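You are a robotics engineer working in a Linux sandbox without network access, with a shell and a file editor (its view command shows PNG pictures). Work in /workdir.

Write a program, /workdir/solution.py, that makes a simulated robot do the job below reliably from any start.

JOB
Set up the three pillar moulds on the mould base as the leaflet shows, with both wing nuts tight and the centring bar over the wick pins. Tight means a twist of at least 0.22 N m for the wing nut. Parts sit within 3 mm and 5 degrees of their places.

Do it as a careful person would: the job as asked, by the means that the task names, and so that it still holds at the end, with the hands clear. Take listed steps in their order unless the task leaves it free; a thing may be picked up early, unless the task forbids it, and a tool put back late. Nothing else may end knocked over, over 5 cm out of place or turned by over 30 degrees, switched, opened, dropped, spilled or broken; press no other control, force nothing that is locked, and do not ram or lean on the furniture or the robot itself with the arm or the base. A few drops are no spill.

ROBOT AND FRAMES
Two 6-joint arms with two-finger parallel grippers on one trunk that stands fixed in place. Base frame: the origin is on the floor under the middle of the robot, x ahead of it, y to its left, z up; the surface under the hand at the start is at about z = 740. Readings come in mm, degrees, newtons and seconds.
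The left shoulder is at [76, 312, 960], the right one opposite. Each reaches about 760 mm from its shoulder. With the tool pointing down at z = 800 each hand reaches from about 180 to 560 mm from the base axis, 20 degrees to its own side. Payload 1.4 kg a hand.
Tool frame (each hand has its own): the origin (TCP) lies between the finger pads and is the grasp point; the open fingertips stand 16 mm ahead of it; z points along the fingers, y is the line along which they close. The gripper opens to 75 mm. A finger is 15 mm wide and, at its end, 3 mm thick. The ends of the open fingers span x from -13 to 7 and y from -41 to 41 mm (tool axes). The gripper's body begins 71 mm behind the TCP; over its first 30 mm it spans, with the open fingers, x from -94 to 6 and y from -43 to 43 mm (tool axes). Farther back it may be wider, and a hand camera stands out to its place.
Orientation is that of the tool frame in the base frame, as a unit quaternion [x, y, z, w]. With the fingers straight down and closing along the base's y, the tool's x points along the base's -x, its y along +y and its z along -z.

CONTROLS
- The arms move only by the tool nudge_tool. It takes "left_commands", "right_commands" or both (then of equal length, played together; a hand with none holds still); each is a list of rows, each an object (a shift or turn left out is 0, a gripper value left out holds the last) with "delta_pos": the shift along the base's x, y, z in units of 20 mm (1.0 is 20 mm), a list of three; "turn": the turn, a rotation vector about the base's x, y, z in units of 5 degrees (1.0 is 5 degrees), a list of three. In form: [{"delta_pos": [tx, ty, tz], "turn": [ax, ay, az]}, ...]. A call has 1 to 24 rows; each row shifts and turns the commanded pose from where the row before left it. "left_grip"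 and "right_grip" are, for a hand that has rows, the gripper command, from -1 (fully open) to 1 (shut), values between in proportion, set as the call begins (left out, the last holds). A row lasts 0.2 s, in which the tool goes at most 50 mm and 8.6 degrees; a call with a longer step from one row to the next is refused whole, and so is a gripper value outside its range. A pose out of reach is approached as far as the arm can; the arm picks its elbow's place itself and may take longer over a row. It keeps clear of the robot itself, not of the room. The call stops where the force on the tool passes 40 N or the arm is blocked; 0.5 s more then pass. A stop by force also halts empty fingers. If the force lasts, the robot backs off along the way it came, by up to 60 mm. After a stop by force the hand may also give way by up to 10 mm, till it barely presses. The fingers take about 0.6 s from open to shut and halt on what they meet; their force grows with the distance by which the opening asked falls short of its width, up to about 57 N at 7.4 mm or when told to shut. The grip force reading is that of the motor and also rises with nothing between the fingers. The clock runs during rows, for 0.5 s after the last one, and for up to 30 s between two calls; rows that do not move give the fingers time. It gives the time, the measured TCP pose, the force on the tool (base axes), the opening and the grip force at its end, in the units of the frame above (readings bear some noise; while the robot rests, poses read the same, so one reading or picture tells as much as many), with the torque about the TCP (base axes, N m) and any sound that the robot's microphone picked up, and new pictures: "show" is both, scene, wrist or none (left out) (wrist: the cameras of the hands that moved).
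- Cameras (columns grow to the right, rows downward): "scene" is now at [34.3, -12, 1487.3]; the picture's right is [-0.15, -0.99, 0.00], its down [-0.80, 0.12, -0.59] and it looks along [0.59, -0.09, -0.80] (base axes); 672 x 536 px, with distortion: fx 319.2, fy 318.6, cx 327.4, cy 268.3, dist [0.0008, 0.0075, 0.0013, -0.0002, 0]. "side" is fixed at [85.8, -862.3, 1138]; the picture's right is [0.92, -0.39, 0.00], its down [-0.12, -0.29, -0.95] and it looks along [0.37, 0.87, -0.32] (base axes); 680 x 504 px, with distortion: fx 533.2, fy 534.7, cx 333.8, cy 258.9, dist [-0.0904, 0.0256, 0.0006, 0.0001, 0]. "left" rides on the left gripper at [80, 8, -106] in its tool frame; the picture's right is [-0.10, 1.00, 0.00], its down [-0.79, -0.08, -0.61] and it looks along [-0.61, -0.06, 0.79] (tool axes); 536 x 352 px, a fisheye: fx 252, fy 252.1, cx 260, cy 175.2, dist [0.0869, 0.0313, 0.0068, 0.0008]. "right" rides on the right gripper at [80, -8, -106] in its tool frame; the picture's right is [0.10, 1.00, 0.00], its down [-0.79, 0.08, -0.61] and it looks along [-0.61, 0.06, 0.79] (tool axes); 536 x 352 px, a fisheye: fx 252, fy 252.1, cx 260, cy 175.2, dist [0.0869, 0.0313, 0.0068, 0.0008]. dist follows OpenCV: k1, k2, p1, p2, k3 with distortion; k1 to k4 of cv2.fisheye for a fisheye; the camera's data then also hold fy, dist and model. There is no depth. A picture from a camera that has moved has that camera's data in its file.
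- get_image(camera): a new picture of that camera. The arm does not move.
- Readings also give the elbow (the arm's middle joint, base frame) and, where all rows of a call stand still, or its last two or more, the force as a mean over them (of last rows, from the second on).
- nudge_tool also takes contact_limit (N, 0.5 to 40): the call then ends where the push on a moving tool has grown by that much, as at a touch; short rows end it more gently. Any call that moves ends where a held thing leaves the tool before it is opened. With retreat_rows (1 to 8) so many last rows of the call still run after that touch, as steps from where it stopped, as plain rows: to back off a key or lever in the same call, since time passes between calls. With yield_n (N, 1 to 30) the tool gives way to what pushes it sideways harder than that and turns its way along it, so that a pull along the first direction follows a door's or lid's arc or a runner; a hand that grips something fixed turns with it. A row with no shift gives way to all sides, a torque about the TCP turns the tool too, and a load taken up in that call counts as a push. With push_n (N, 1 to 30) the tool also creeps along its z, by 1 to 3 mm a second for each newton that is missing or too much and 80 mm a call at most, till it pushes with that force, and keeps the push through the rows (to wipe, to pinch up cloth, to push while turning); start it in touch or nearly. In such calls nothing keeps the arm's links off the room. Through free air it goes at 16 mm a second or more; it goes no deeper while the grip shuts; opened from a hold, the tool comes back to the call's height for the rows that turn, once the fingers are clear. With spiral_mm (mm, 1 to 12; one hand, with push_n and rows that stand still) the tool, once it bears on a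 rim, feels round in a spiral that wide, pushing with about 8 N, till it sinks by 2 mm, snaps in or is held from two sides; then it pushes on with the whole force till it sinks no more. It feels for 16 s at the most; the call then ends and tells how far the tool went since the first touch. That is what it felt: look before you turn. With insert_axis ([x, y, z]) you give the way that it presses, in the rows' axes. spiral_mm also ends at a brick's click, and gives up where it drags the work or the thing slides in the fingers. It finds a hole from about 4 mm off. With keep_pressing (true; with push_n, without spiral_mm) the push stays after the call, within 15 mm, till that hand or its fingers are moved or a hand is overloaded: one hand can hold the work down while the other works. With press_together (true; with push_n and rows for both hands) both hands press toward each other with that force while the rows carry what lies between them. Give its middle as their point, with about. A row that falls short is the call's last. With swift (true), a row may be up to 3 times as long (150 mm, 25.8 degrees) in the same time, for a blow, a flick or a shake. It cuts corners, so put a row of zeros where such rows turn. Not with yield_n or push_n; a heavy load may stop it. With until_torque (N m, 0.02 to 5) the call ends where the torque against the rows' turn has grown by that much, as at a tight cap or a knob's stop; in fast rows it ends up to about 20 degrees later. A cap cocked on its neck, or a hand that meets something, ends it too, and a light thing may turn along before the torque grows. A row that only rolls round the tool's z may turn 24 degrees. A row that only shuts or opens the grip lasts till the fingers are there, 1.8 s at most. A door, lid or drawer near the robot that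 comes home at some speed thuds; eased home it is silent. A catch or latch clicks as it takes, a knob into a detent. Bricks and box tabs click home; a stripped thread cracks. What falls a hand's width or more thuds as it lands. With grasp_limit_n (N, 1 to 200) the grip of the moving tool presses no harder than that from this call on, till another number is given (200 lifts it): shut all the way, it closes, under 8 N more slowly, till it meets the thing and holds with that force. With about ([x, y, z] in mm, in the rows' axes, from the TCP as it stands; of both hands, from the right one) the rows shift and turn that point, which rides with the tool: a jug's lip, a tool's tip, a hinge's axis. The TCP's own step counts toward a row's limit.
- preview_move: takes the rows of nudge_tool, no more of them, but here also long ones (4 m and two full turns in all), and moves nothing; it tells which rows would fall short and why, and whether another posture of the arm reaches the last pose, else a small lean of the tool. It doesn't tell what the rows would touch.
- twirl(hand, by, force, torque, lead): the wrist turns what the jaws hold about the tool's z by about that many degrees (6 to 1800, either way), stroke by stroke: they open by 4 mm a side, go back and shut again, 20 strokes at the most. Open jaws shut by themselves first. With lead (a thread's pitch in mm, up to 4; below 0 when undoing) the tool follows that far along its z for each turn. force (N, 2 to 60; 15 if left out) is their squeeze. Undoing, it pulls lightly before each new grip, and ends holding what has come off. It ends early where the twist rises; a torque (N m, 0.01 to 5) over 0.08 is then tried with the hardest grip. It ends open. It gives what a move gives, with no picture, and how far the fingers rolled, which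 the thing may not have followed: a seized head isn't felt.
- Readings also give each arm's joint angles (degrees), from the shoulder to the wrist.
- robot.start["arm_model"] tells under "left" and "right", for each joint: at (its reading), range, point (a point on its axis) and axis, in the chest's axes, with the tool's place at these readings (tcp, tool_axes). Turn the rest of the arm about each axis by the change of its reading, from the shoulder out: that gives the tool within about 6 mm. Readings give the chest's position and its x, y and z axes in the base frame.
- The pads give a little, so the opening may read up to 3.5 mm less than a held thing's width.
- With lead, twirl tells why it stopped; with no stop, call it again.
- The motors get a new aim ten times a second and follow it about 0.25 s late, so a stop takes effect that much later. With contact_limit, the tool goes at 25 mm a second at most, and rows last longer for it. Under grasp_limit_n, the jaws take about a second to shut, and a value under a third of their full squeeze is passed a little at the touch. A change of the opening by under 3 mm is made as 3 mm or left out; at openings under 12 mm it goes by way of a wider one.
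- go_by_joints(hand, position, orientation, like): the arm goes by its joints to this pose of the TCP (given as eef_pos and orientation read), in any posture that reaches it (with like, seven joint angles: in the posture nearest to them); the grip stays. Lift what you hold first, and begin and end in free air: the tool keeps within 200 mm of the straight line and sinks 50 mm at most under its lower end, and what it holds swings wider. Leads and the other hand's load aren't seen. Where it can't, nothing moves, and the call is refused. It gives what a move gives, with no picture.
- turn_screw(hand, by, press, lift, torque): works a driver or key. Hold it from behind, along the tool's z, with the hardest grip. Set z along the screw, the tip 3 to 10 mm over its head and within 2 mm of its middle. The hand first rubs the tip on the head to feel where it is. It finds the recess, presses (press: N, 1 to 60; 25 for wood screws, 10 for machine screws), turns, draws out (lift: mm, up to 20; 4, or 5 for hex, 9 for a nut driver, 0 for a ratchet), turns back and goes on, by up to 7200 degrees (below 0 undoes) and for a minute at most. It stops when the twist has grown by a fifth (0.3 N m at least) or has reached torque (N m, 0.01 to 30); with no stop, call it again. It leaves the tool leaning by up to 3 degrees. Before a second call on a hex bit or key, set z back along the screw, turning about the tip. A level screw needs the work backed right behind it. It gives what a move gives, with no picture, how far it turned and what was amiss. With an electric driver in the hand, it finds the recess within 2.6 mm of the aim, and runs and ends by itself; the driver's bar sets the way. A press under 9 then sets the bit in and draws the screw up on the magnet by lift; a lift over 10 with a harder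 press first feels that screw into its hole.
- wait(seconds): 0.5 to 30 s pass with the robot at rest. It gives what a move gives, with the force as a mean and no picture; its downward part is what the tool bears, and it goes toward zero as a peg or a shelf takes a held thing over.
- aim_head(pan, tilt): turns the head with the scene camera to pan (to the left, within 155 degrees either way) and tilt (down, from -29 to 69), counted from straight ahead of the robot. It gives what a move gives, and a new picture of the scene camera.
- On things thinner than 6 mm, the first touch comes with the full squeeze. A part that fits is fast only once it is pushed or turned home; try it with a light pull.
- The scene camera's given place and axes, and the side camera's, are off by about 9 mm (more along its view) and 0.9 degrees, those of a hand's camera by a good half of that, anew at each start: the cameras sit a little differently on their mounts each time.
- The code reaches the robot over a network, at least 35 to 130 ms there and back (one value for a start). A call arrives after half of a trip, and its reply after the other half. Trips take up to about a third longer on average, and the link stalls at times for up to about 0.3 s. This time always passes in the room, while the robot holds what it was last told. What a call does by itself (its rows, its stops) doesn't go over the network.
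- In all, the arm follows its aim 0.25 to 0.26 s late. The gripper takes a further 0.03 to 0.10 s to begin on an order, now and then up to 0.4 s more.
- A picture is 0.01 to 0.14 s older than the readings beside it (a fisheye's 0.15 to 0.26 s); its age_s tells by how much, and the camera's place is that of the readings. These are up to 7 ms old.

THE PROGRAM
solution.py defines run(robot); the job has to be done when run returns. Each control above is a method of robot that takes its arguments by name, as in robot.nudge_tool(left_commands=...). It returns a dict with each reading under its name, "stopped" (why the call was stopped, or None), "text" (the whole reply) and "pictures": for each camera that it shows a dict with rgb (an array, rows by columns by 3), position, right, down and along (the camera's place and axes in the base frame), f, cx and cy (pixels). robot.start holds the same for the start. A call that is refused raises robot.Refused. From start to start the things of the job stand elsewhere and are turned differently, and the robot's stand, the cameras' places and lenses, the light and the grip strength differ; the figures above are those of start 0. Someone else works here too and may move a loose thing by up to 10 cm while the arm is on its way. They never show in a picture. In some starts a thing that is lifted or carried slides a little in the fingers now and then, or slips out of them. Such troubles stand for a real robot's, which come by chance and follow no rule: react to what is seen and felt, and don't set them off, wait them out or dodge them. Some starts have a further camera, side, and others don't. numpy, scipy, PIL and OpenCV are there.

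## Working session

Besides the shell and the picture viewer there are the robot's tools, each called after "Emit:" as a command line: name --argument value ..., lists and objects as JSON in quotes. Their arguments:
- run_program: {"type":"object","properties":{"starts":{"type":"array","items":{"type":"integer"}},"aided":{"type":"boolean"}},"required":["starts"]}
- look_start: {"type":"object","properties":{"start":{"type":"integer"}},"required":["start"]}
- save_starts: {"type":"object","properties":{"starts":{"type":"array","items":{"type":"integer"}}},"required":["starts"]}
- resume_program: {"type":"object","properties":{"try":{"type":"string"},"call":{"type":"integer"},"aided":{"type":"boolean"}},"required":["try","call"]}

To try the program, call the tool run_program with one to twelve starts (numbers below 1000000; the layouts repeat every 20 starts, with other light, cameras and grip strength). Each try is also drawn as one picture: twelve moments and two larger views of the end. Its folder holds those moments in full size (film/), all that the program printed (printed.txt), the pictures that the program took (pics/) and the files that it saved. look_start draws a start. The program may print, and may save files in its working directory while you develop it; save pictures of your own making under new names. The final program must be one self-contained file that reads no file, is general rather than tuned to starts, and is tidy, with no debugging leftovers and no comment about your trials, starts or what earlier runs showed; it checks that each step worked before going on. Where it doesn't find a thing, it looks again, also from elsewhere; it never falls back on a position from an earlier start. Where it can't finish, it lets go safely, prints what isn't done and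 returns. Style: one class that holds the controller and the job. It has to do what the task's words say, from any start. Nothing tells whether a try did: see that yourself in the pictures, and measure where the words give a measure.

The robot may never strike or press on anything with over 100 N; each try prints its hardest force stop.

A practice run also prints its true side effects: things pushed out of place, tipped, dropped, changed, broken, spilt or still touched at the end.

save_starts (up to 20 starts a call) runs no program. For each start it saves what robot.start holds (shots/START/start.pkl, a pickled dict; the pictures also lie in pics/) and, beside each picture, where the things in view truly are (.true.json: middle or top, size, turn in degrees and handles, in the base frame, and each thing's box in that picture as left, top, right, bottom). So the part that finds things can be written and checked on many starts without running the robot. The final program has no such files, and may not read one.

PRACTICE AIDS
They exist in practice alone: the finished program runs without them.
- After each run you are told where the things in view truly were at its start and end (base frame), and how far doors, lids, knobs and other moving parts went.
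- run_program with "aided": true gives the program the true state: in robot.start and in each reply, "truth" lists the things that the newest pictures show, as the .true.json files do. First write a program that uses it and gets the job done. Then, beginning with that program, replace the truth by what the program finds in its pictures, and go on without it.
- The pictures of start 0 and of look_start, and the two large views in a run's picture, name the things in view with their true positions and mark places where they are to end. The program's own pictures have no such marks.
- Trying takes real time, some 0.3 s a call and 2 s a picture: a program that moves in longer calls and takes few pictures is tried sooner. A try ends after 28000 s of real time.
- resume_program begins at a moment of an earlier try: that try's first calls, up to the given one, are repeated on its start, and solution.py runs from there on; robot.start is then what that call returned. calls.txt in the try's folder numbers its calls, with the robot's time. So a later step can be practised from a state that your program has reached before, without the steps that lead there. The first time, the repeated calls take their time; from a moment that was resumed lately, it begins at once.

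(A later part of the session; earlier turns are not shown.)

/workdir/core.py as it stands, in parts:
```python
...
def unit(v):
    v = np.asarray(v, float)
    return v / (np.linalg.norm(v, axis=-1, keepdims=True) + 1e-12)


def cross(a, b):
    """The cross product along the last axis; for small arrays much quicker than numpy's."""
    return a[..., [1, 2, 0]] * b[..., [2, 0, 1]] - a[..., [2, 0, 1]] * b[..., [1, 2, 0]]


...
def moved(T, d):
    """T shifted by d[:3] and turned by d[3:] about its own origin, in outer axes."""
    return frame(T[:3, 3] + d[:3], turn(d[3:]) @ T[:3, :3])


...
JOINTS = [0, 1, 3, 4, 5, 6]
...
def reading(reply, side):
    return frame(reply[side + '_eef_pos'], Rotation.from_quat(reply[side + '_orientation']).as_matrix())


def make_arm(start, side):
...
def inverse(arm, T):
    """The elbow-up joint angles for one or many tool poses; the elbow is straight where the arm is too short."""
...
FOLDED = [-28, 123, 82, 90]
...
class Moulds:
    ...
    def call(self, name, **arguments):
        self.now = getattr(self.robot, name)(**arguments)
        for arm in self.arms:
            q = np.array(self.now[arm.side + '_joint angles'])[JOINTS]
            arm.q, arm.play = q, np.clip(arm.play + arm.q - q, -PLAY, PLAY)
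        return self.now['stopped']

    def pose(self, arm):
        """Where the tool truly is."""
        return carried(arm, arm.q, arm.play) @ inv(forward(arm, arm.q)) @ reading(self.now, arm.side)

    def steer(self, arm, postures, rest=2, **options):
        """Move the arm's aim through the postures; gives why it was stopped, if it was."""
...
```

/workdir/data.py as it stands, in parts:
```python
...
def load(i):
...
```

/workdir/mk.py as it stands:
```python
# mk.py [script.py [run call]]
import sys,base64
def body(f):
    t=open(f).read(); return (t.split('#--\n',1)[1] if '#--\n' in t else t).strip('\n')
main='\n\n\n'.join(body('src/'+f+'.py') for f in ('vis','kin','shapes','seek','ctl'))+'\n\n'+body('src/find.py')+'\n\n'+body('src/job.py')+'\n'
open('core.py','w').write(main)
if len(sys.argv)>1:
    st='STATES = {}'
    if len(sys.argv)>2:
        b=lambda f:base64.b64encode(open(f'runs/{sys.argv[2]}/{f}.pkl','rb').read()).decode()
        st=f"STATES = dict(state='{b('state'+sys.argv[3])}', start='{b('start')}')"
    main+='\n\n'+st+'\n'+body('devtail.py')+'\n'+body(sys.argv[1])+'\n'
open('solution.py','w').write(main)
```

```bash
cd /workdir && grep -n -E ">>" runs/036_start3/log.txt | grep -n -E "clamp plate|SETBACK|SURVEY" | grep -v "  found" | cut -c1-230 | tail -32
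```

```text
1:69:>> SURVEY False ['large seal', 'medium seal', 'small seal', 'large tube', 'medium tube', 'small tube', 'clamp plate', 'wing nut', 'wing nut', 'centring bar']
87:849:>> SETBACK large tube it slipped out of the fingers call 435
88:850:>> SURVEY False ['large tube']
109:1036:>> SETBACK medium tube things are not where they were call 520
110:1037:>> SURVEY False ['medium tube']
119:1145:>> SETBACK medium tube it slipped out of the fingers call 570
120:1146:>> SURVEY False ['medium tube']
197:1653:>> INSPECT clamp plate ([524.0, -467.0, 761.0], 0, 0) ([510.0, -471.0, 761.0], 0.0, 0)
198:1654:>> PLAN clamp plate right cost 6.5 final True grasp 31 [ 523.8 -466.5  758. ] [ 496.5 -173.1  842.5] tilts 24 24 0
199:1670:>> SETBACK clamp plate it slipped out of the fingers call 844
200:1671:>> SURVEY False ['clamp plate']
201:1673:>> SETBACK clamp plate stopped in row 15 (right hand): the force on the tool passed its limit at 154 N (the readings are from after the stop); the commanded pose is now the measured one call 845
202:1674:>> SURVEY False ['clamp plate']
203:1676:>> SETBACK clamp plate stopped in row 5 (right hand): the force on the tool passed its limit at 59 N (the readings are from after the stop); the commanded pose is now the measured one call 846
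204:1677:>> SURVEY False ['clamp plate']
209:1756:>> INSPECT clamp plate ([520.0, -465.0, 761.0], 1, 0) ([506.0, -468.0, 761.0], 1.0, 0)
210:1757:>> PLAN clamp plate right cost 4.6 final True grasp 31 [ 520.4 -464.8  757.8] [ 496.5 -173.1  842.5] tilts 24 24 0
220:1819:>> SEAT clamp plate True ([496.0, -173.0, 846.0], 148, 0) ([485.0, -178.0, 846.0], 149.0, 1)
317:3061:>> SETBACK centring bar things are not where they were call 1713
318:3062:>> SURVEY False ['centring bar']
321:3134:>> SETBACK centring bar no grasp is in reach call 1752
323:3150:>> SETBACK centring bar no grasp is in reach call 1759
325:3166:>> SETBACK centring bar no grasp is in reach call 1766
327:3182:>> SETBACK centring bar no grasp is in reach call 1773
329:3199:>> SETBACK centring bar no grasp is in reach call 1781
331:3215:>> SETBACK centring bar no grasp is in reach call 1788
333:3231:>> SETBACK centring bar no grasp is in reach call 1795
335:3248:>> SETBACK centring bar no grasp is in reach call 1803
337:3265:>> SETBACK centring bar no grasp is in reach call 1811
339:3282:>> SETBACK centring bar no grasp is in reach call 1819
```

```bash
cd /workdir && sed -n 1660,1679p runs/036_start3/log.txt | cut -c1-260; cat q1.py; python q1.py 036_start3 838 848; ls runs/036_start3/film
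```

```text
   fit#1144 clamp board pic[837] score 0.29 seen 773 d [ 2.1 -3.5  0.5 -0.4  0.2 -0.2]
   fit#1145 clamp plate pic[837] score 0.74 seen 1564 d [ 0.6 -1.1 -0.3  0.6  0.4 -0.2]
   fit#1146 clamp plate pic[837] score 0.74 seen 1564 d [ 0.6 -1.1 -0.3  0.6  0.4 -0.2]
838 1432.3 nudge r n5  [ 551.3 -450.5  792.7] F[ 2.5 -0.7  0.1] o39.2 
839 1433.9 nudge r n5  [ 548.  -457.7  774.1] F[-2.2  0.   0.8] o39.2 
840 1435.2 nudge r n3  [ 545.3 -460.8  770.6] F[-1.7  0.3  0.6] o39.2 
841 1436.6 nudge r n3  [ 544.3 -459.4  768.6] F[-6.7  0.5 -0.8] o39.2 
842 1437.8 nudge r n3  [ 549.1 -460.5  771.3] F[ 6.4 -0.6 -1.3] o39.2 
843 1439.5 nudge r n1 {'right_grip': 1.0, 'grasp_limit_n': 40} [ 553.8 -461.2  773.6] F[ 6.1 -2.1  2.7] o19.4 
844 1442.2 nudge r n8  [ 554.6 -461.6  806.8] F[ 1.3 -0.8  0.3] o0.0 stopped in row 8 (right hand): the held thing left the tool; the commanded pose is now the measured one | stopped in row 8 (right hand): the held thing left the tool; the commanded pose is no
>> SETBACK clamp plate it slipped out of the fingers call 844
>> SURVEY False ['clamp plate']
845 1445.8 nudge r n18  [ 159.5 -457.5 1055.3] F[ -1.3 -12.8  36.3] o0.0 stopped in row 15 (right hand): the force on the tool passed its limit at 154 N (the readings are from after the stop); the commanded pose is now the measured one | stops so far: 1, the h
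>> SETBACK clamp plate stopped in row 15 (right hand): the force on the tool passed its limit at 154 N (the readings are from after the stop); the commanded pose is now the measured one call 845
>> SURVEY False ['clamp plate']
846 1447.3 nudge r n7  [ 179.6 -430.4  992.7] F[-1.3  1.7 -1.5] o0.0 stopped in row 5 (right hand): the force on the tool passed its limit at 59 N (the readings are from after the stop); the commanded pose is now the measured one | stops so far: 2, the hardest
>> SETBACK clamp plate stopped in row 5 (right hand): the force on the tool passed its limit at 59 N (the readings are from after the stop); the commanded pose is now the measured one call 846
>> SURVEY False ['clamp plate']
847 1449.0 nudge r n5  [ 118.3 -396.2  988.4] F[ 1.3  0.7 -1.8] o0.0  | stops so far: 2, the hardest at 154 N
848 1453.6 nudge l n19  [493.9 270.  959.6] F[-2.   0.7  0.2] o0.7  | stops so far: 2, the hardest at 154 N
import pickle,sys,numpy as np
np.set_printoptions(precision=1,suppress=True,linewidth=200)
C=pickle.load(open(f'runs/{sys.argv[1]}/calls.pkl','rb')); a,b=map(int,sys.argv[2:4])
for n,name,k,r in C:
    if a<=n<=b:
        s='left' if 'left_commands' in k else 'right'
        print(n,np.array(r[s+'_eef_pos']),np.array(r[s+'_joint angles']),'F',np.array(r[s+'_force']),'M',r[s+'_ft_torque'],r[s+'_opening'])
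        if len(sys.argv)>4: print(np.array([x.get('delta_pos',[0]*3)+x.get('turn',[0]*3) for x in k.get(s+'_commands',[])])*([20]*3+[5]*3)); print(r['text'][:600] if 'reach' in r['text'] else '')
838 [ 551.3 -450.5  792.7] [-13.8  73.4   0.   30.3  76.2 113.9  73.6] F [ 2.5 -0.7  0.1] M [0.06, 0.03, -0.04] 39.2
839 [ 548.  -457.7  774.1] [-14.7  74.6   0.   32.1  73.7 113.7  72.7] F [-2.2  0.   0.8] M [0.01, -0.06, -0.02] 39.2
840 [ 545.3 -460.8  770.6] [-15.1  74.9   0.   32.4  73.4 113.7  72.3] F [-1.7  0.3  0.6] M [-0.01, -0.01, -0.01] 39.2
841 [ 544.3 -459.4  768.6] [-15.   73.4   0.   35.8  71.2 113.8  72.3] F [-6.7  0.5 -0.8] M [0.01, -0.03, 0.0] 39.2
842 [ 549.1 -460.5  771.3] [-15.   75.1   0.   31.6  73.1 113.7  72.3] F [ 6.4 -0.6 -1.3] M [-0.08, -0.06, 0.05] 39.2
843 [ 553.8 -461.2  773.6] [-15.   76.3   0.   28.7  74.2 113.5  72.2] F [ 6.1 -2.1  2.7] M [0.13, -0.08, 0.0] 19.4
844 [ 554.6 -461.6  806.8] [-15.   75.4   0.   22.9  80.1 113.5  72.3] F [ 1.3 -0.8  0.3] M [-0.02, -0.02, -0.01] 0.0
845 [ 159.5 -457.5 1055.3] [-61.9 -26.8   0.  107.7  76.7  89.2  15. ] F [ -1.3 -12.8  36.3] M [6.59, 2.95, 0.32] 0.0
846 [ 179.6 -430.4  992.7] [-49.6 -16.    0.  114.7  76.2  90.5  10.7] F [-1.3  1.7 -1.5] M [-0.06, 0.0, -0.01] 0.0
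847 [ 118.3 -396.2  988.4] [-59.8 -28.    0.  123.3  82.1  89.3  -0.2] F [ 1.3  0.7 -1.8] M [0.06, -0.03, -0.03] 0.0
848 [493.9 270.  959.6] [  4.9  26.1   0.   76.8  67.8  77.9 -99.1] F [-2.   0.7  0.2] M [0.0, 0.01, 0.04] 0.7
00_0s.png
01_73s.png
02_129s.png
03_290s.png
04_554s.png
05_851s.png
06_1053s.png
07_1435s.png
08_1965s.png
09_2551s.png
10_2831s.png
11_3222s.png
```

```bash
cd /workdir && cat > q2.py <<'E'
import pickle,sys,numpy as np
sys.path.insert(0,'src'); from kin import *
np.set_printoptions(precision=1,suppress=True,linewidth=200)
C=pickle.load(open(f'runs/{sys.argv[1]}/calls.pkl','rb')); st=pickle.load(open(f'runs/{sys.argv[1]}/start.pkl','rb'))
for N in map(int,sys.argv[2:]):
    i=next(i for i,c in enumerate(C) if c[0]==N); n,name,k,r=C[i]; s='left' if 'left_commands' in k else 'right'; a=make_arm(st,s); T=reading(C[i-1][3],s)
    print(n,a.limits.tolist())
    for j,x in enumerate(k[s+'_commands']):
        T=moved(T,np.array(x.get('delta_pos',[0]*3)+x.get('turn',[0]*3))*([20]*3+[5]*3)); print(j+1,T[:3,3],inverse(a,T))
    print(r['text'][:1200])
E
python q2.py 036_start3 845 846
```

```text
845 [[-148.0, 173.0], [-88.0, 118.0], [2.0, 175.0], [-88.0, 88.0], [2.0, 178.0], [-118.0, 118.0]]
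1 [ 535.1 -478.3  836.5] [-17.9  68.2  30.4  79.7 111.8  67.7]
2 [ 513.3 -492.7  863.4] [-20.6  62.   36.4  79.9 110.4  63.3]
3 [ 488.7 -504.6  888.9] [-23.3  55.8  42.4  80.  109.   58.9]
4 [ 461.6 -513.8  912.9] [-26.1  49.6  48.4  80.2 107.6  54.6]
5 [ 432.3 -520.1  935.1] [-28.8  43.3  54.4  80.3 106.1  50.1]
6 [ 401.1 -523.2  955.3] [-31.6  36.9  60.6  80.5 104.7  45.6]
7 [ 368.3 -523.   973.2] [-34.5  30.4  66.8  80.6 103.2  41.1]
8 [ 334.5 -519.3  988.4] [-37.4  23.7  73.2  80.8 101.7  36.4]
9 [ 300.1 -511.9 1000.7] [-40.3  17.   79.7  81.  100.1  31.6]
10 [ 265.6 -500.8 1009.6] [-43.4  10.   86.4  81.1  98.6  26.7]
11 [ 231.6 -486.1 1014.8] [-46.5   2.8  93.3  81.3  96.9  21.7]
12 [ 199.  -468.  1015.7] [-49.8  -4.6 100.4  81.5  95.2  16.5]
13 [ 168.4 -446.7 1012. ] [-53.1 -12.3 107.8  81.7  93.5  11.1]
14 [ 140.7 -422.9 1003.2] [-56.6 -20.2 115.4  81.9  91.7   5.5]
15 [ 116.7 -397.6  989.2] [-60.2 -28.4 123.2  82.1  89.8  -0.2]
16 [ 116.7 -397.6  989.2] [-60.2 -28.4 123.2  82.1  89.8  -0.2]
17 [ 116.7 -397.6  989.2] [-60.2 -28.4 123.2  82.1  89.8  -0.2]
18 [ 116.7 -397.6  989.2] [-60.2 -28.4 123.2  82.1  89.8  -0.2]
time: 1445.8
left_eef_pos: [172.1, 299.8, 988.4]
left_orientation: [0.001, 1.0, 0.003, 0.026]
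left_force: [0.1, 0.7, 0.2]
left_ft_torque: [-0.03, -0.01, -0.04]
left_opening: 0.7
left_gripper_force: 0.0
left_joint angles: [0.4, -28.5, 0.0, 123.5, 82.0, 90.4, 0.3]
left_elbow: [-46.0, 301.0, 1191.9]
right_eef_pos: [159.5, -457.5, 1055.3]
right_orientation: [0.609, 0.769, -0.071, 0.181]
right_force: [-1.3, -12.8, 36.3]
right_ft_torque: [6.59, 2.95, 0.32]
right_opening: 0.0
right_gripper_force: 0.0
right_joint angles: [-61.9, -26.8, 0.0, 107.7, 76.7, 89.2, 15.0]
right_elbow: [14.1, -212.9, 1196.0]
right joints allow a turn about the tool's z of: [110.0, -140.0]
chest position: [-0.0, 0.2, 960.1]
chest axes: [[1.0, 0.0003, 0.0003], [-0.0003, 1.0, -0.0004], [-0.0003, 0.0004, 1.0]]
head pan, tilt: [-8.1, 58.0]
stops so far: 1, the hardest at 154 N
stopped in row 15 (right hand): the force on the tool passed its limit at 154 N (the readings are from after the stop); the commanded pose is now the measured one
846 [[-148.0, 173.0], [-88.0, 118.0], [2.0, 175.0], [-88.0, 88.0], [2.0, 178.0], [-118.0, 118.0]]
1 [ 148.7 -442.5 1036.1] [-61.5 -27.4 111.8  78.1  89.6  10.9]
2 [ 138.3 -428.1 1018.8] [-61.  -27.7 115.6  79.5  89.8   7.2]
3 [ 127.3 -413.2 1003.2] [-60.5 -28.  119.4  80.8  90.    3.4]
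4 [ 115.8 -398.   989.1] [-60.  -28.3 123.2  82.1  90.3  -0.3]
5 [ 115.8 -398.   989.1] [-60.  -28.3 123.2  82.1  90.3  -0.3]
6 [ 115.8 -398.   989.1] [-60.  -28.3 123.2  82.1  90.3  -0.3]
7 [ 115.8 -398.   989.1] [-60.  -28.3 123.2  82.1  90.3  -0.3]
time: 1447.3
left_eef_pos: [172.1, 300.1, 988.4]
left_orientation: [0.001, 1.0, 0.003, 0.026]
left_force: [0.5, -0.4, 0.4]
left_ft_torque: [0.0, 0.04, 0.0]
left_opening: 0.7
left_gripper_force: 0.1
left_joint angles: [0.3, -28.5, 0.0, 123.5, 82.0, 90.3, 0.2]
left_elbow: [-46.0, 301.0, 1191.9]
right_eef_pos: [179.6, -430.4, 992.7]
right_orientation: [0.502, 0.863, -0.019, 0.041]
right_force: [-1.3, 1.7, -1.5]
right_ft_torque: [-0.06, 0.0, -0.01]
right_opening: 0.0
right_gripper_force: 0.1
right_joint angles: [-49.6, -16.0, 0.0, 114.7, 76.2, 90.5, 10.7]
right_elbow: [26.0, -259.8, 1214.0]
right joints allow a turn about the tool's z of: [110.0, -140.0]
chest position: [0.1, -0.0, 960.1]
chest axes: [[1.0, 0.0, 0.0], [0.0, 1.0, 0.0], [0.0, 0.0, 1.0]]
head pan, tilt: [-8.1, 58.0]
stops so far: 2, the hardest at 154 N
stopped in row 5 (right hand): the force on the tool passed its limit at 59 N (the readings are from after the stop); the commanded pose is now the measured one
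```

```bash
cd /workdir && cat > osc.py <<'E'
import pickle,sys,numpy as np,glob
sys.path.insert(0,'src'); from kin import *
np.set_printoptions(precision=1,suppress=True,linewidth=200)
rows=[]
for run in sorted(glob.glob(f'runs/{sys.argv[1]}*')):
    C=pickle.load(open(f'{run}/calls.pkl','rb')); i=0
    while i<len(C)-1:
        n,name,k,r=C[i]
        if name=='nudge_tool' and C[i+1][1]=='wait':
            s='left' if 'left_commands' in k else 'right'; j=i+1
            while j<len(C) and C[j][1]=='wait' and C[j][0]==n+j-i: j+=1
            P=np.array([c[3][s+'_eef_pos'] for c in C[i:j]]); rows.append((r[s+'_joint angles'][3],j-i-1,np.linalg.norm(P-P[-1],axis=1).max(),np.linalg.norm(r[s+'_force']),run[-7:],n,r[s+'_joint angles']))
            i=j
        else: i+=1
A=np.array([r[:4] for r in rows])
for a,b in zip([0,30,35,40,45,50,60,80,110],[30,35,40,45,50,60,80,110,180]):
    B=A[(A[:,0]>=a)&(A[:,0]<b)]
    if len(B): print(a,b,len(B),'waits>1',(B[:,1]>1).sum(),'max',B[:,1].max(),'amp',np.percentile(B[:,2],[50,90,100]),'F',np.percentile(B[:,3],[50,90,100]))
for r in sorted(rows,key=lambda r:-r[1])[:14]: print(r[1],round(r[2],1),round(r[3],1),*r[4:])
E
python osc.py 036
```

```text
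0 30 8 waits>1 4 max 2.0 amp [ 0.4  9.7 24.5] F [2.7 4.4 4.6]
30 35 8 waits>1 1 max 2.0 amp [0.1 0.5 0.7] F [2.4 5.6 7.8]
35 40 19 waits>1 1 max 2.0 amp [0.1 0.1 1.2] F [2.5 4.8 7.5]
40 45 25 waits>1 1 max 2.0 amp [0.1 0.1 1.7] F [2.  2.9 8.8]
45 50 43 waits>1 1 max 2.0 amp [0.1 0.2 1.7] F [1.8 3.8 8. ]
50 60 125 waits>1 4 max 2.0 amp [0.1 0.2 2.2] F [2.1 3.6 7.9]
60 80 398 waits>1 6 max 2.0 amp [0.1 0.1 1.3] F [1.8 3.  5.8]
80 110 535 waits>1 4 max 2.0 amp [0.1 0.1 3.1] F [1.5 2.4 5.5]
110 180 264 waits>1 7 max 2.0 amp [0.1 0.1 1.3] F [1.4 2.2 5.3]
2 1.3 5.3 start10 409 [12.3, 23.7, 0.0, 119.1, -3.2, 93.7, 10.4]
2 2.2 3.3 start10 496 [43.3, 57.2, 0.0, 52.1, 44.3, 76.7, -22.8]
2 0.7 2.4 start10 864 [29.4, 20.5, 0.0, 120.1, -2.4, 95.5, 12.4]
2 0.5 1.4 start10 1203 [39.1, 40.9, 0.0, 65.6, 67.1, 89.1, -67.4]
2 3.1 2.2 start10 1552 [13.8, 23.2, 0.0, 88.8, 65.9, 74.5, -93.0]
2 0.7 3.9 start12 168 [14.6, 52.7, 0.0, 73.9, 42.3, 70.5, -38.2]
2 1.7 8.8 start12 775 [-8.1, 56.5, 0.0, 44.0, 69.3, 95.5, 73.8]
2 24.5 3.1 start12 833 [12.3, 73.6, 0.0, 15.8, 81.4, 67.6, -45.1]
2 3.3 4.3 start12 849 [12.0, 70.1, 0.0, 17.3, 79.3, 68.2, -44.5]
2 1.0 2.5 start12 868 [12.4, 70.2, 0.0, 18.7, 78.7, 67.5, -44.9]
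2 0.8 4.6 start12 905 [12.5, 65.6, 0.0, 24.2, 73.5, 71.2, -34.1]
2 0.9 1.3 start12 1337 [8.9, 45.9, 0.0, 64.7, 44.5, 62.9, -33.5]
2 0.9 4.2 start16 30 [41.6, 0.8, 0.0, 118.8, 33.7, 73.2, -72.0]
2 1.2 7.0 start16 258 [71.3, 59.3, 0.0, 53.9, 57.3, 86.2, -79.5]
```

```bash
cd /workdir && python q1.py 036_start3 833 837; python q1.py 036_start3 840 842 v; python q1.py 036_start12 831 838; sed -n 1655,1659p runs/036_start3/log.txt | cut -c1-200
```

```text
833 [ 500.4 -478.3  829.2] [-21.9  59.    0.   49.8  74.2  76.  -77.6] F [-0.2  0.3  0. ] M [0.0, -0.01, 0.03] 39.2
834 [ 539.2 -441.2  809.9] [-13.1  67.8   0.   37.5  76.  113.9  74.2] F [-1.   0.6 -0.1] M [-0.01, -0.02, 0.01] 39.2
835 [ 539.3 -441.2  810. ] [-13.1  67.8   0.   37.5  76.  113.9  74.2] F [ 0.2 -0.9 -0.8] M [0.01, 0.05, 0.02] 39.2
836 [ 539.3 -441.2  810. ] [-13.1  67.8   0.   37.5  76.  113.9  74.2] F [-1.2  0.  -0.8] M [-0.02, -0.03, 0.01] 39.2
840 [ 545.3 -460.8  770.6] [-15.1  74.9   0.   32.4  73.4 113.7  72.3] F [-1.7  0.3  0.6] M [-0.01, -0.01, -0.01] 39.2
[[-0.4 -2.9 -2.7  0.  -0.2  0.1]
 [ 0.   0.   0.   0.   0.   0. ]
 [ 0.   0.   0.   0.   0.   0. ]]

841 [ 544.3 -459.4  768.6] [-15.   73.4   0.   35.8  71.2 113.8  72.3] F [-6.7  0.5 -0.8] M [0.01, -0.03, 0.0] 39.2
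[[ 2.8  1.3  0.8 -0.2 -0.7  0.1]
 [ 0.   0.   0.   0.   0.   0. ]
 [ 0.   0.   0.   0.   0.   0. ]]

842 [ 549.1 -460.5  771.3] [-15.   75.1   0.   31.6  73.1 113.7  72.3] F [ 6.4 -0.6 -1.3] M [-0.08, -0.06, 0.05] 39.2
[[ 3.7 -0.4  2.8 -0.  -0.4 -0.1]
 [ 0.   0.   0.   0.   0.   0. ]
 [ 0.   0.   0.   0.   0.   0. ]]

831 [ 576.7 -153.1  882.5] [ 12.2  69.4   0.   18.3  78.6  67.7 -44.7] F [-3.5 -0.8  0.2] M [0.0, -0.07, -0.02] 38.1
832 [ 579.9 -151.4  886.3] [ 12.3  69.7   0.   16.8  78.6  67.8 -44.7] F [-2.6 -0.9  1.2] M [0.02, -0.06, -0.02] 38.1
833 [ 565.9 -153.9  855.7] [ 12.3  73.6   0.   15.8  81.4  67.6 -45.1] F [ 2.6  0.6 -1.5] M [0.02, 0.26, 0.02] 38.1
834 [ 582.1 -150.5  873.6] [ 12.3  71.7   0.   15.9  78.1  67.5 -45.2] F [2.6 0.4 2.9] M [0.02, 0.21, 0.03] 38.1
835 [ 582.3 -150.5  873.6] [ 12.3  71.6   0.   16.   78.1  67.5 -45.1] F [1.4 0.9 1.9] M [-0.02, 0.06, -0.03] 38.1
837 [ 580.  -151.8  872.7] [ 12.2  71.    0.   17.3  77.9  67.5 -45. ] F [ 0.   1.5 -0.1] M [-0.03, -0.24, 0.0] 38.1
838 [ 583.3 -151.6  874.3] [ 12.1  71.1   0.   16.9  77.3  67.4 -44.5] F [ 3.3  1.6 -1. ] M [-0.13, -0.04, 0.05] 38.1
833 1422.9 nudge r n1 {'right_grip': -0.040000000000000036, 'grasp_limit_n': 200} [ 500.4 -478.3  829.2] F[-0.2  0.3  0. ] o39.2 
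834 1428.4 nudge r n24  [ 539.2 -441.2  809.9] F[-1.   0.6 -0.1] o39.2 
835 1429.2 nudge r n1  [ 539.3 -441.2  810. ] F[ 0.2 -0.9 -0.8] o39.2 
836 1430.4 wait r n0 {'seconds': 0.5} [ 539.3 -441.2  810. ] F[-1.2  0.  -0.8] o39.2 
   fit#1143 clamp board pic[837] score 0.65 seen 674 d [ 9.7 -2.6  1.3 -0.3 -0.2  0.2]
```

```bash
cd /workdir && cat > x6.py <<'E'
def script(m):
    a = m.right
    def show(l): print(l, np.array(m.now['right_eef_pos']), np.array(m.now['right_joint angles'])[JOINTS], np.array(m.now['right_force']), (m.now['stopped'] or '')[-120:-70])
    def go(q, n): m.steer(a, np.linspace(a.q, q, n + 1)[1:], 3); a.lead = np.zeros(6)
    park = np.array([-60, *FOLDED, 0.])
    go(park, 12); show('park')
    out = unit((m.pose(a)[:3, 3] - a.points[0]) * [1, 1, 0])
    for name, d in (('in', -out), ('down', -Z), ('up', Z), ('side', np.cross(Z, out)), ('-side', -np.cross(Z, out))):
        r = m.robot.r.preview_move(right_commands=[{'delta_pos': (d / 4).tolist()}] * 12)
        print(name, r['text'][:260].replace('\n', ' '))
    for trial, elbow in enumerate((45, 31)):
        far = np.array([-15, 66 - elbow / 2 + 15, elbow, 74, 114, 72.])
        go(far, 15); show('far')
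        for d in ([0, -3, -3], [3, 1, 1], [0, 0, 10]):
            m.call('nudge_tool', right_commands=[{'delta_pos': (np.array(d) / 20).tolist()}]); row = [m.now['right_joint angles'][3]]
            for _ in range(4): m.call('wait', seconds=.5); row.append(m.now['right_joint angles'][3])
            print(d, row)
        go(park, 15); show('back')
        m.call('wait', seconds=1); show('rest')
    for d in (-out * 10, -out * 10, -out * 10, out * 30, -Z * 15, -Z * 15, -Z * 15):
        m.call('nudge_tool', right_commands=[{'delta_pos': (d / 20).tolist()}, {}]); show(str(d))
E
python mk.py x6.py
```

```text
(no output)
```

Emit:
run_program --starts '[3]' --aided true

```text
start 3: the program ran to its end; ended at 65 s after 49 calls; force stops 1, the hardest at 60 N; side effects: none; picture: runs/037_start3/film.png
truly, at the start (base frame, mm): mould base middle [484.0, -177.0, 798.0], turned 148.0 degrees; small seal middle [423.0, 101.0, 755.0], turned -7.0 degrees; wick pin middle [607.0, 179.0, 814.0], turned -86.0 degrees; small mould tube middle [481.0, 79.0, 789.0], turned -6.0 degrees; medium seal middle [478.0, 5.0, 755.0], turned -159.0 degrees; wick pin middle [612.0, 109.0, 814.0], turned -86.0 degrees; medium mould tube middle [553.0, 270.0, 761.0], turned -3.0 degrees; large seal middle [387.0, 195.0, 755.0], turned -50.0 degrees; wick pin middle [616.0, 40.0, 814.0], turned -86.0 degrees; large mould tube middle [571.0, 123.0, 789.0], turned 7.0 degrees; clamp plate middle [510.0, -471.0, 761.0], turned 0.0 degrees; centring bar middle [516.0, -635.0, 746.0], turned 30.0 degrees; wing nut middle [396.0, -319.0, 746.0], turned -158.0 degrees; wing nut middle [456.0, -396.0, 755.0], turned 33.0 degrees; black bag middle [240.0, 716.0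, 949.0], its own corners [[108.0, 520.0, 948.0], [371.0, 520.0, 951.0], [371.0, 920.0, 948.0], [108.0, 920.0, 948.0]], 100% lying open; candle pack middle [-40.0, 610.0, 989.0], turned 1.0 degrees
truly, at the end (base frame, mm): mould base middle [484.0, -177.0, 798.0], turned 148.0 degrees; small seal middle [423.0, 101.0, 755.0], turned -7.0 degrees; wick pin middle [607.0, 179.0, 814.0], turned -86.0 degrees; small mould tube middle [481.0, 79.0, 789.0], turned -6.0 degrees; medium seal middle [478.0, 5.0, 755.0], turned -159.0 degrees; wick pin middle [612.0, 109.0, 814.0], turned -86.0 degrees; medium mould tube middle [553.0, 270.0, 761.0], turned -3.0 degrees; large seal middle [387.0, 195.0, 755.0], turned -50.0 degrees; wick pin middle [616.0, 40.0, 814.0], turned -86.0 degrees; large mould tube middle [571.0, 123.0, 789.0], turned 7.0 degrees; clamp plate middle [510.0, -471.0, 761.0], turned 0.0 degrees; centring bar middle [516.0, -635.0, 746.0], turned 30.0 degrees; wing nut middle [396.0, -319.0, 746.0], turned -158.0 degrees; wing nut middle [456.0, -396.0, 755.0], turned 33.0 degrees; black bag middle [240.0, 716.0, 949.0], its own corners [[108.0, 520.0, 948.0], [371.0, 520.0, 951.0], [371.0, 920.0, 948.0], [108.0, 920.0, 948.0]], 100% lying open; candle pack middle [-40.0, 610.0, 989.0], turned 1.0 degrees
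park [ 117.5 -400.   988.7] [-59.8 -27.9 123.1  81.6  90.2  -0.2] [-0.1 -0.5  0.7] 
in right hand would fall short: row 10, 11, 12 (row 10: joint 4 at its end (1 is at the shoulder); short by 6.0 mm and 0.0 degrees; no clear posture reaches the last pose from here; it does with the tool turned by [-13.0, -8.0, 0.0] degrees about the base axes)
down right hand would fall short: row 10, 11, 12 (row 10: the arm would meet the robot's body; short by 4.0 mm and 0.0 degrees; no clear posture reaches the last pose from here; it does with the tool turned by [4.0, 14.0, -1.0] degrees about the base axes)
up right hand would fall short: row 7, 8, 9, 10, 11, 12 (row 7: joint 4 at its end (1 is at the shoulder); short by 6.0 mm and 0.0 degrees; no clear posture reaches the last pose from here; it does with the tool turned by [-13.0, -8.0, 0.0] degrees about the base
side every row is in reach
-side every row is in reach
far [ 534.6 -455.1  864. ] [-14.9  58.3  43.5  74.6 113.5  72.3] [ 5.1 -1.4  1.2] 
[0, -3, -3] [44.7, 44.7, 44.7, 44.7, 44.7]
[3, 1, 1] [43.4, 43.3, 43.3, 43.3, 43.3]
[0, 0, 10] [40.7, 40.7, 40.7, 40.7, 40.7]
back [ 116.7 -400.8  989.3] [-60.7 -27.3 122.7  82.   89.9   0. ] [ 1.   0.5 -2.6] 
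rest [ 116.8 -400.9  989.4] [-60.7 -27.3 122.6  82.   89.9   0. ] [ 1.   0.6 -2.5] 
far [ 566.5 -466.3  856.5] [-14.9  65.3  32.   74.2 114.4  71.4] [ 3.5 -0.8  0. ] stopped in row 18 (right 
[0, -3, -3] [32.4, 32.1, 32.1, 32.1, 32.2]
[3, 1, 1] [28.6, 28.3, 28.4, 28.4, 28.4]
[0, 0, 10] [21.7, 20.5, 20.9, 21.0, 21.0]
back [ 185.3 -457.9 1042.8] [-53.9 -15.2 102.3  80.7  91.2  15.3] [-1.3  1.6 -3.2]  on the tool passed its limit at 60 N (the reading
rest [ 185.  -457.5 1042.9] [-53.9 -15.3 102.4  80.8  91.2  15.2] [-0.7  1.7 -2.7] 
[-4.9  8.7 -0. ] [ 178.3 -444.  1033.9] [-53.3 -16.5 105.3  81.8  91.   15.5] [-1.  -0.1 -3. ] stopped in row 2 (right 
[-4.9  8.7 -0. ] [ 175.7 -439.1 1037.5] [-53.  -18.3 105.7  82.2  91.1  15.8] [-0.8  1.1 -1.4] 
[-4.9  8.7 -0. ] [ 169.6 -428.5 1035.4] [-52.6 -20.2 107.4  83.3  91.2  16.2] [-0.5  0.2 -1.4] 
[ 14.7 -26.1   0. ] [ 184.3 -454.4 1039.9] [-53.6 -14.7 102.6  81.5  91.   15. ] [-0.4  0.6 -1. ] 
[ -0.  -0. -15.] [ 186.2 -456.4 1027.8] [-53.5 -14.9 105.6  78.5  91.   15.1] [ 0.6 -1.1  1.3] 
[ -0.  -0. -15.] [ 185.9 -455.5 1012.2] [-53.5 -15.8 109.9  75.1  91.   15.1] [ 1.  -0.3  0.6] 
[ -0.  -0. -15.] [ 186.5 -456.7  997.4] [-53.5 -16.1 113.5  71.6  91.   15.1] [-0.9  0.7 -1. ] 
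calls 44 real 29
```

```bash
cd /workdir && cut -c1-330 runs/037_start3/log.txt | sed -n '19,44p'; python q2.py 037_start3 36 | head -22
```

```text
19 31.1 wait r n0 {'seconds': 1} [ 116.8 -400.9  989.4] F[ 1.   0.6 -2.5] o74.9 
20 35.9 nudge r n18  [ 566.5 -466.3  856.5] F[ 3.5 -0.8  0. ] o74.9 stopped in row 18 (right hand): the arm was blocked; the commanded pose is now the measured one | stops so far: 1 | stopped in row 18 (right hand): the arm was blocked; the commanded pose is now the measured one
21 36.7 nudge r n1  [ 567.6 -468.6  856.4] F[3.2 0.1 0.4] o74.9  | stops so far: 1
22 37.9 wait r n0 {'seconds': 0.5} [ 568.5 -468.6  857.4] F[ 2.9 -0.2  0.7] o74.9  | stops so far: 1
23 39.0 wait r n0 {'seconds': 0.5} [ 568.5 -468.6  857.3] F[ 3.7 -0.9  0.7] o74.9  | stops so far: 1
24 40.1 wait r n0 {'seconds': 0.5} [ 568.4 -468.6  857.2] F[ 2.3 -0.7  1.9] o74.9  | stops so far: 1
25 41.3 wait r n0 {'seconds': 0.5} [ 568.3 -468.6  857.1] F[ 3.  -0.7  1.6] o74.9  | stops so far: 1
26 42.1 nudge r n1  [ 563.  -466.1  847.1] F[ 0.8  0.4 -0.4] o74.9  | stops so far: 1
27 43.2 wait r n0 {'seconds': 0.5} [ 566.1 -467.   847.8] F[ 5.9 -1.5  0.3] o74.9  | stops so far: 1
28 44.4 wait r n0 {'seconds': 0.5} [ 566.1 -467.   847.8] F[ 5.4 -0.4  0.8] o74.9  | stops so far: 1
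29 45.5 wait r n0 {'seconds': 0.5} [ 566.  -467.   847.8] F[ 4.8 -1.3  0.9] o74.9  | stops so far: 1
30 46.8 wait r n0 {'seconds': 0.5} [ 566.  -467.   847.8] F[ 4.7 -1.2 -0.8] o74.9  | stops so far: 1
31 47.6 nudge r n1  [ 563.5 -466.7  851.9] F[-2.7  0.6 -1.1] o74.9  | stops so far: 1
32 48.7 wait r n0 {'seconds': 0.5} [ 567.2 -467.4  856.1] F[ 4.  -1.2  0. ] o74.9  | stops so far: 1
33 49.9 wait r n0 {'seconds': 0.5} [ 566.1 -467.1  854. ] F[ 3.8 -1.1 -0.8] o74.9  | stops so far: 1
34 51.0 wait r n0 {'seconds': 0.5} [ 565.8 -467.   853.5] F[ 4.6 -0.8  0.2] o74.9  | stops so far: 1
35 52.1 wait r n0 {'seconds': 0.5} [ 565.8 -467.   853.6] F[ 4.1 -1.5 -0.5] o74.9  | stops so far: 1
36 55.6 nudge r n18  [ 185.3 -457.9 1042.8] F[-1.3  1.6 -3.2] o74.9 stopped in row 15 (right hand): the force on the tool passed its limit at 60 N (the readings are from after the stop); the commanded pose is now the measured one | stops so far: 2, the hardest at 60 N | stopped in row 15 (right hand): the force on the tool passe
37 57.3 wait r n0 {'seconds': 1} [ 185.  -457.5 1042.9] F[-0.7  1.7 -2.7] o74.9  | stops so far: 2, the hardest at 60 N
38 58.8 nudge r n2  [ 178.3 -444.  1033.9] F[-1.  -0.1 -3. ] o74.9 stopped in row 2 (right hand): the arm was blocked; the commanded pose is now the measured one | stops so far: 3, the hardest at 60 N | stopped in row 2 (right hand): the arm was blocked; the commanded pose is now the measured one
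39 59.8 nudge r n2  [ 175.7 -439.1 1037.5] F[-0.8  1.1 -1.4] o74.9  | stops so far: 3, the hardest at 60 N
40 60.9 nudge r n2  [ 169.6 -428.5 1035.4] F[-0.5  0.2 -1.4] o74.9  | stops so far: 3, the hardest at 60 N
41 62.0 nudge r n2  [ 184.3 -454.4 1039.9] F[-0.4  0.6 -1. ] o74.9  | stops so far: 3, the hardest at 60 N
42 63.0 nudge r n2  [ 186.2 -456.4 1027.8] F[ 0.6 -1.1  1.3] o74.9  | stops so far: 3, the hardest at 60 N
43 64.0 nudge r n2  [ 185.9 -455.5 1012.2] F[ 1.  -0.3  0.6] o74.9  | stops so far: 3, the hardest at 60 N
44 65.1 nudge r n2  [ 186.5 -456.7  997.4] F[-0.9  0.7 -1. ] o74.9  | stops so far: 3, the hardest at 60 N
36 [[-148.0, 173.0], [-88.0, 118.0], [2.0, 175.0], [-88.0, 88.0], [2.0, 178.0], [-118.0, 118.0]]
1 [ 542.8 -485.1  880.6] [-18.   64.5  27.8  81.1 112.8  66.4]
2 [ 516.  -500.3  905.9] [-21.   57.9  34.6  81.1 111.1  61.6]
3 [ 486.4 -512.2  929.5] [-24.   51.3  41.4  81.2 109.5  56.9]
4 [ 454.3 -520.7  951.1] [-27.   44.7  48.2  81.3 107.9  52.1]
5 [ 420.4 -525.6  970.3] [-30.   38.1  55.   81.3 106.3  47.4]
6 [ 385.5 -526.7  986.9] [-33.   31.5  61.8  81.4 104.6  42.7]
7 [ 350.  -524.  1000.5] [-36.   24.8  68.6  81.5 103.   37.9]
8 [ 314.6 -517.6 1011.1] [-39.   18.2  75.4  81.5 101.4  33.2]
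9 [ 280.  -507.8 1018.3] [-42.   11.6  82.2  81.6  99.8  28.4]
10 [ 246.8 -494.9 1022.2] [-45.    5.   89.   81.7  98.1  23.7]
11 [ 215.5 -479.1 1022.6] [-48.   -1.6  95.8  81.7  96.5  18.9]
12 [ 186.5 -461.1 1019.4] [-51.   -8.2 102.6  81.8  94.9  14.2]
13 [ 160.3 -441.3 1012.8] [-54.  -14.8 109.4  81.9  93.3   9.4]
14 [ 137.1 -420.3 1002.7] [-57.  -21.4 116.2  81.9  91.6   4.7]
15 [ 117.3 -398.7  989.3] [-60.  -28.  123.   82.   90.   -0.1]
16 [ 117.3 -398.7  989.3] [-60.  -28.  123.   82.   90.   -0.1]
17 [ 117.3 -398.7  989.3] [-60.  -28.  123.   82.   90.   -0.1]
18 [ 117.3 -398.7  989.3] [-60.  -28.  123.   82.   90.   -0.1]
time: 55.6
left_eef_pos: [274.7, 444.6, 1010.8]
left_orientation: [-0.002, 1.0, 0.008, 0.002]
```

```bash
cd /workdir && cat > x6.py <<'E'
def script(m):
    def go(a, q, n):
        s = m.steer(a, np.linspace(a.q, q, n + 1)[1:], 3); a.lead = np.zeros(6); e = a.q - q; f = np.linalg.norm(m.now[a.side + '_force'])
        m.call('wait', seconds=2)
        if s: m.steer(a, np.linspace(a.q, q, 12)[1:], 3); a.lead = np.zeros(6)
        return f"{abs(e).max():.1f}/{f:.0f}" + ('' if not s else 'BLOCK' if 'block' in s else 'F' + s.split(' at ')[1].split()[0])
    a = m.right; park = np.array([-60, *FOLDED, 0.]); go(a, park, 12)
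    for n in (15, 21):
        out = []
        for elbow in (60, 45, 36, 28, 21):
            out.append(f"{elbow}: {go(a, np.array([-15, 66 - elbow / 2 + 15, elbow, 74, 114, 72.]), n)} {go(a, park, n)}")
        print(n, ' | '.join(out))
E
python mk.py x6.py
```

```text
(no output)
```

Emit:
run_program --starts '[3,12,23]' --aided true

```text
start 3: the program ran to its end; ended at 174 s after 47 calls; force stops 2, the hardest at 70 N; side effects: none; picture: runs/038_start3/film.png
truly, at the start (base frame, mm): mould base middle [484.0, -177.0, 798.0], turned 148.0 degrees; small seal middle [423.0, 101.0, 755.0], turned -7.0 degrees; wick pin middle [607.0, 179.0, 814.0], turned -86.0 degrees; small mould tube middle [481.0, 79.0, 789.0], turned -6.0 degrees; medium seal middle [478.0, 5.0, 755.0], turned -159.0 degrees; wick pin middle [612.0, 109.0, 814.0], turned -86.0 degrees; medium mould tube middle [553.0, 270.0, 761.0], turned -3.0 degrees; large seal middle [387.0, 195.0, 755.0], turned -50.0 degrees; wick pin middle [616.0, 40.0, 814.0], turned -86.0 degrees; large mould tube middle [571.0, 123.0, 789.0], turned 7.0 degrees; clamp plate middle [510.0, -471.0, 761.0], turned 0.0 degrees; centring bar middle [516.0, -635.0, 746.0], turned 30.0 degrees; wing nut middle [396.0, -319.0, 746.0], turned -158.0 degrees; wing nut middle [456.0, -396.0, 755.0], turned 33.0 degrees; black bag middle [240.0, 716.0, 949.0], its own corners [[108.0, 520.0, 948.0], [371.0, 520.0, 951.0], [371.0, 920.0, 948.0], [108.0, 920.0, 948.0]], 100% lying open; candle pack middle [-40.0, 610.0, 989.0], turned 1.0 degrees
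truly, at the end (base frame, mm): mould base middle [484.0, -177.0, 798.0], turned 148.0 degrees; small seal middle [423.0, 101.0, 755.0], turned -7.0 degrees; wick pin middle [607.0, 179.0, 814.0], turned -86.0 degrees; small mould tube middle [481.0, 79.0, 789.0], turned -6.0 degrees; medium seal middle [478.0, 5.0, 755.0], turned -159.0 degrees; wick pin middle [612.0, 109.0, 814.0], turned -86.0 degrees; medium mould tube middle [553.0, 270.0, 761.0], turned -3.0 degrees; large seal middle [387.0, 195.0, 755.0], turned -50.0 degrees; wick pin middle [616.0, 40.0, 814.0], turned -86.0 degrees; large mould tube middle [571.0, 123.0, 789.0], turned 7.0 degrees; clamp plate middle [510.0, -471.0, 761.0], turned 0.0 degrees; centring bar middle [516.0, -635.0, 746.0], turned 30.0 degrees; wing nut middle [396.0, -319.0, 746.0], turned -158.0 degrees; wing nut middle [456.0, -396.0, 755.0], turned 33.0 degrees; black bag middle [240.0, 716.0, 949.0], its own corners [[108.0, 520.0, 948.0], [371.0, 520.0, 951.0], [371.0, 920.0, 948.0], [108.0, 920.0, 948.0]], 100% lying open; candle pack middle [-40.0, 610.0, 989.0], turned 1.0 degrees
15 60: 0.6/2 0.8/1 | 45: 0.9/2 1.9/2 | 36: 1.0/6 2.1/3 | 28: 7.8/5BLOCK 8.6/3F48 | 21: 3.4/3BLOCK 19.5/4F70
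21 60: 1.0/2 1.9/1 | 45: 1.9/4 1.7/1 | 36: 0.8/5 1.6/1 | 28: 5.3/5 1.5/3 | 21: 5.5/3BLOCK 7.6/2
calls 47 real 73

start 12: the program ran to its end; ended at 155 s after 42 calls; force stops 0; side effects: none; picture: runs/038_start12/film.png
truly, at the start (base frame, mm): mould base middle [482.0, -173.0, 798.0], turned 16.0 degrees; small seal middle [448.0, 230.0, 752.0], turned 133.0 degrees; wick pin middle [557.0, 169.0, 814.0], turned -93.0 degrees; small mould tube middle [414.0, 108.0, 789.0], turned 171.0 degrees; medium seal middle [331.0, 67.0, 755.0], turned 146.0 degrees; wick pin middle [553.0, 99.0, 814.0], turned -93.0 degrees; medium mould tube middle [665.0, 138.0, 761.0], turned 103.0 degrees; large seal middle [364.0, 193.0, 755.0], turned 38.0 degrees; wick pin middle [548.0, 30.0, 814.0], turned -93.0 degrees; large mould tube middle [474.0, 103.0, 789.0], turned -93.0 degrees; clamp plate middle [460.0, -471.0, 761.0], turned 0.0 degrees; centring bar middle [420.0, -614.0, 746.0], turned -161.0 degrees; wing nut middle [372.0, -347.0, 755.0], turned -79.0 degrees; wing nut middle [604.0, -365.0, 746.0], turned -78.0 degrees; black bag middle [190.0, 716.0, 949.0], its own corners [[58.0, 520.0, 948.0], [321.0, 520.0, 951.0], [321.0, 920.0, 948.0], [58.0, 920.0, 948.0]], 100% lying open; candle pack middle [-90.0, 610.0, 989.0], turned 1.0 degrees
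truly, at the end (base frame, mm): mould base middle [482.0, -173.0, 798.0], turned 16.0 degrees; small seal middle [448.0, 230.0, 752.0], turned 133.0 degrees; wick pin middle [557.0, 169.0, 814.0], turned -93.0 degrees; small mould tube middle [414.0, 108.0, 789.0], turned 171.0 degrees; medium seal middle [331.0, 67.0, 755.0], turned 146.0 degrees; wick pin middle [553.0, 99.0, 814.0], turned -93.0 degrees; medium mould tube middle [665.0, 138.0, 761.0], turned 103.0 degrees; large seal middle [364.0, 193.0, 755.0], turned 38.0 degrees; wick pin middle [548.0, 30.0, 814.0], turned -93.0 degrees; large mould tube middle [474.0, 103.0, 789.0], turned -93.0 degrees; clamp plate middle [460.0, -471.0, 761.0], turned 0.0 degrees; centring bar middle [420.0, -614.0, 746.0], turned -161.0 degrees; wing nut middle [372.0, -347.0, 755.0], turned -79.0 degrees; wing nut middle [604.0, -365.0, 746.0], turned -78.0 degrees; black bag middle [190.0, 716.0, 949.0], its own corners [[58.0, 520.0, 948.0], [321.0, 520.0, 951.0], [321.0, 920.0, 948.0], [58.0, 920.0, 948.0]], 100% lying open; candle pack middle [-90.0, 610.0, 989.0], turned 1.0 degrees
15 60: 2.7/6 1.6/2 | 45: 1.9/4 1.2/2 | 36: 2.2/1 1.4/2 | 28: 1.0/1 1.0/1 | 21: 3.4/6 1.3/3
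21 60: 0.7/3 1.5/1 | 45: 2.0/2 1.0/2 | 36: 0.8/3 2.6/2 | 28: 6.5/2 2.1/2 | 21: 5.0/4 0.7/1
calls 42 real 65

start 23: the program ran to its end; ended at 175 s after 48 calls; force stops 2, the hardest at 159 N; side effects: none; picture: runs/038_start23/film.png
truly, at the start (base frame, mm): mould base middle [484.0, -177.0, 798.0], turned 148.0 degrees; small seal middle [423.0, 101.0, 755.0], turned -7.0 degrees; wick pin middle [607.0, 179.0, 814.0], turned -86.0 degrees; small mould tube middle [481.0, 79.0, 789.0], turned -6.0 degrees; medium seal middle [478.0, 5.0, 755.0], turned -159.0 degrees; wick pin middle [612.0, 109.0, 814.0], turned -86.0 degrees; medium mould tube middle [553.0, 270.0, 761.0], turned -3.0 degrees; large seal middle [387.0, 195.0, 755.0], turned -50.0 degrees; wick pin middle [616.0, 40.0, 814.0], turned -86.0 degrees; large mould tube middle [571.0, 123.0, 789.0], turned 7.0 degrees; clamp plate middle [510.0, -471.0, 761.0], turned 0.0 degrees; centring bar middle [516.0, -635.0, 746.0], turned 30.0 degrees; wing nut middle [396.0, -319.0, 746.0], turned -158.0 degrees; wing nut middle [456.0, -396.0, 755.0], turned 33.0 degrees; black bag middle [240.0, 716.0, 949.0], its own corners [[108.0, 520.0, 948.0], [371.0, 520.0, 951.0], [371.0, 920.0, 948.0], [108.0, 920.0, 948.0]], 100% lying open; clamp board middle [510.0, -445.0, 749.0], turned -90.0 degrees
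truly, at the end (base frame, mm): mould base middle [484.0, -177.0, 798.0], turned 148.0 degrees; small seal middle [423.0, 101.0, 755.0], turned -7.0 degrees; wick pin middle [607.0, 179.0, 814.0], turned -86.0 degrees; small mould tube middle [481.0, 79.0, 789.0], turned -6.0 degrees; medium seal middle [478.0, 5.0, 755.0], turned -159.0 degrees; wick pin middle [612.0, 109.0, 814.0], turned -86.0 degrees; medium mould tube middle [553.0, 270.0, 761.0], turned -3.0 degrees; large seal middle [387.0, 195.0, 755.0], turned -50.0 degrees; wick pin middle [616.0, 40.0, 814.0], turned -86.0 degrees; large mould tube middle [571.0, 123.0, 789.0], turned 7.0 degrees; clamp plate middle [510.0, -471.0, 761.0], turned 0.0 degrees; centring bar middle [516.0, -635.0, 746.0], turned 30.0 degrees; wing nut middle [396.0, -319.0, 746.0], turned -158.0 degrees; wing nut middle [456.0, -396.0, 755.0], turned 33.0 degrees; black bag middle [240.0, 716.0, 949.0], its own corners [[108.0, 520.0, 948.0], [371.0, 520.0, 951.0], [371.0, 920.0, 948.0], [108.0, 920.0, 948.0]], 100% lying open
15 60: 0.6/1 2.2/1 | 45: 2.2/3 2.3/2 | 36: 2.1/5 2.3/3 | 28: 1.2/3BLOCK 7.0/2BLOCK | 21: 4.6/4BLOCK 16.2/4F159
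21 60: 2.0/4 1.2/1 | 45: 1.8/1 1.5/1 | 36: 1.0/1 1.2/3 | 28: 4.7/5 2.1/2 | 21: 4.6/5BLOCK 16.4/4F59
calls 48 real 74
```

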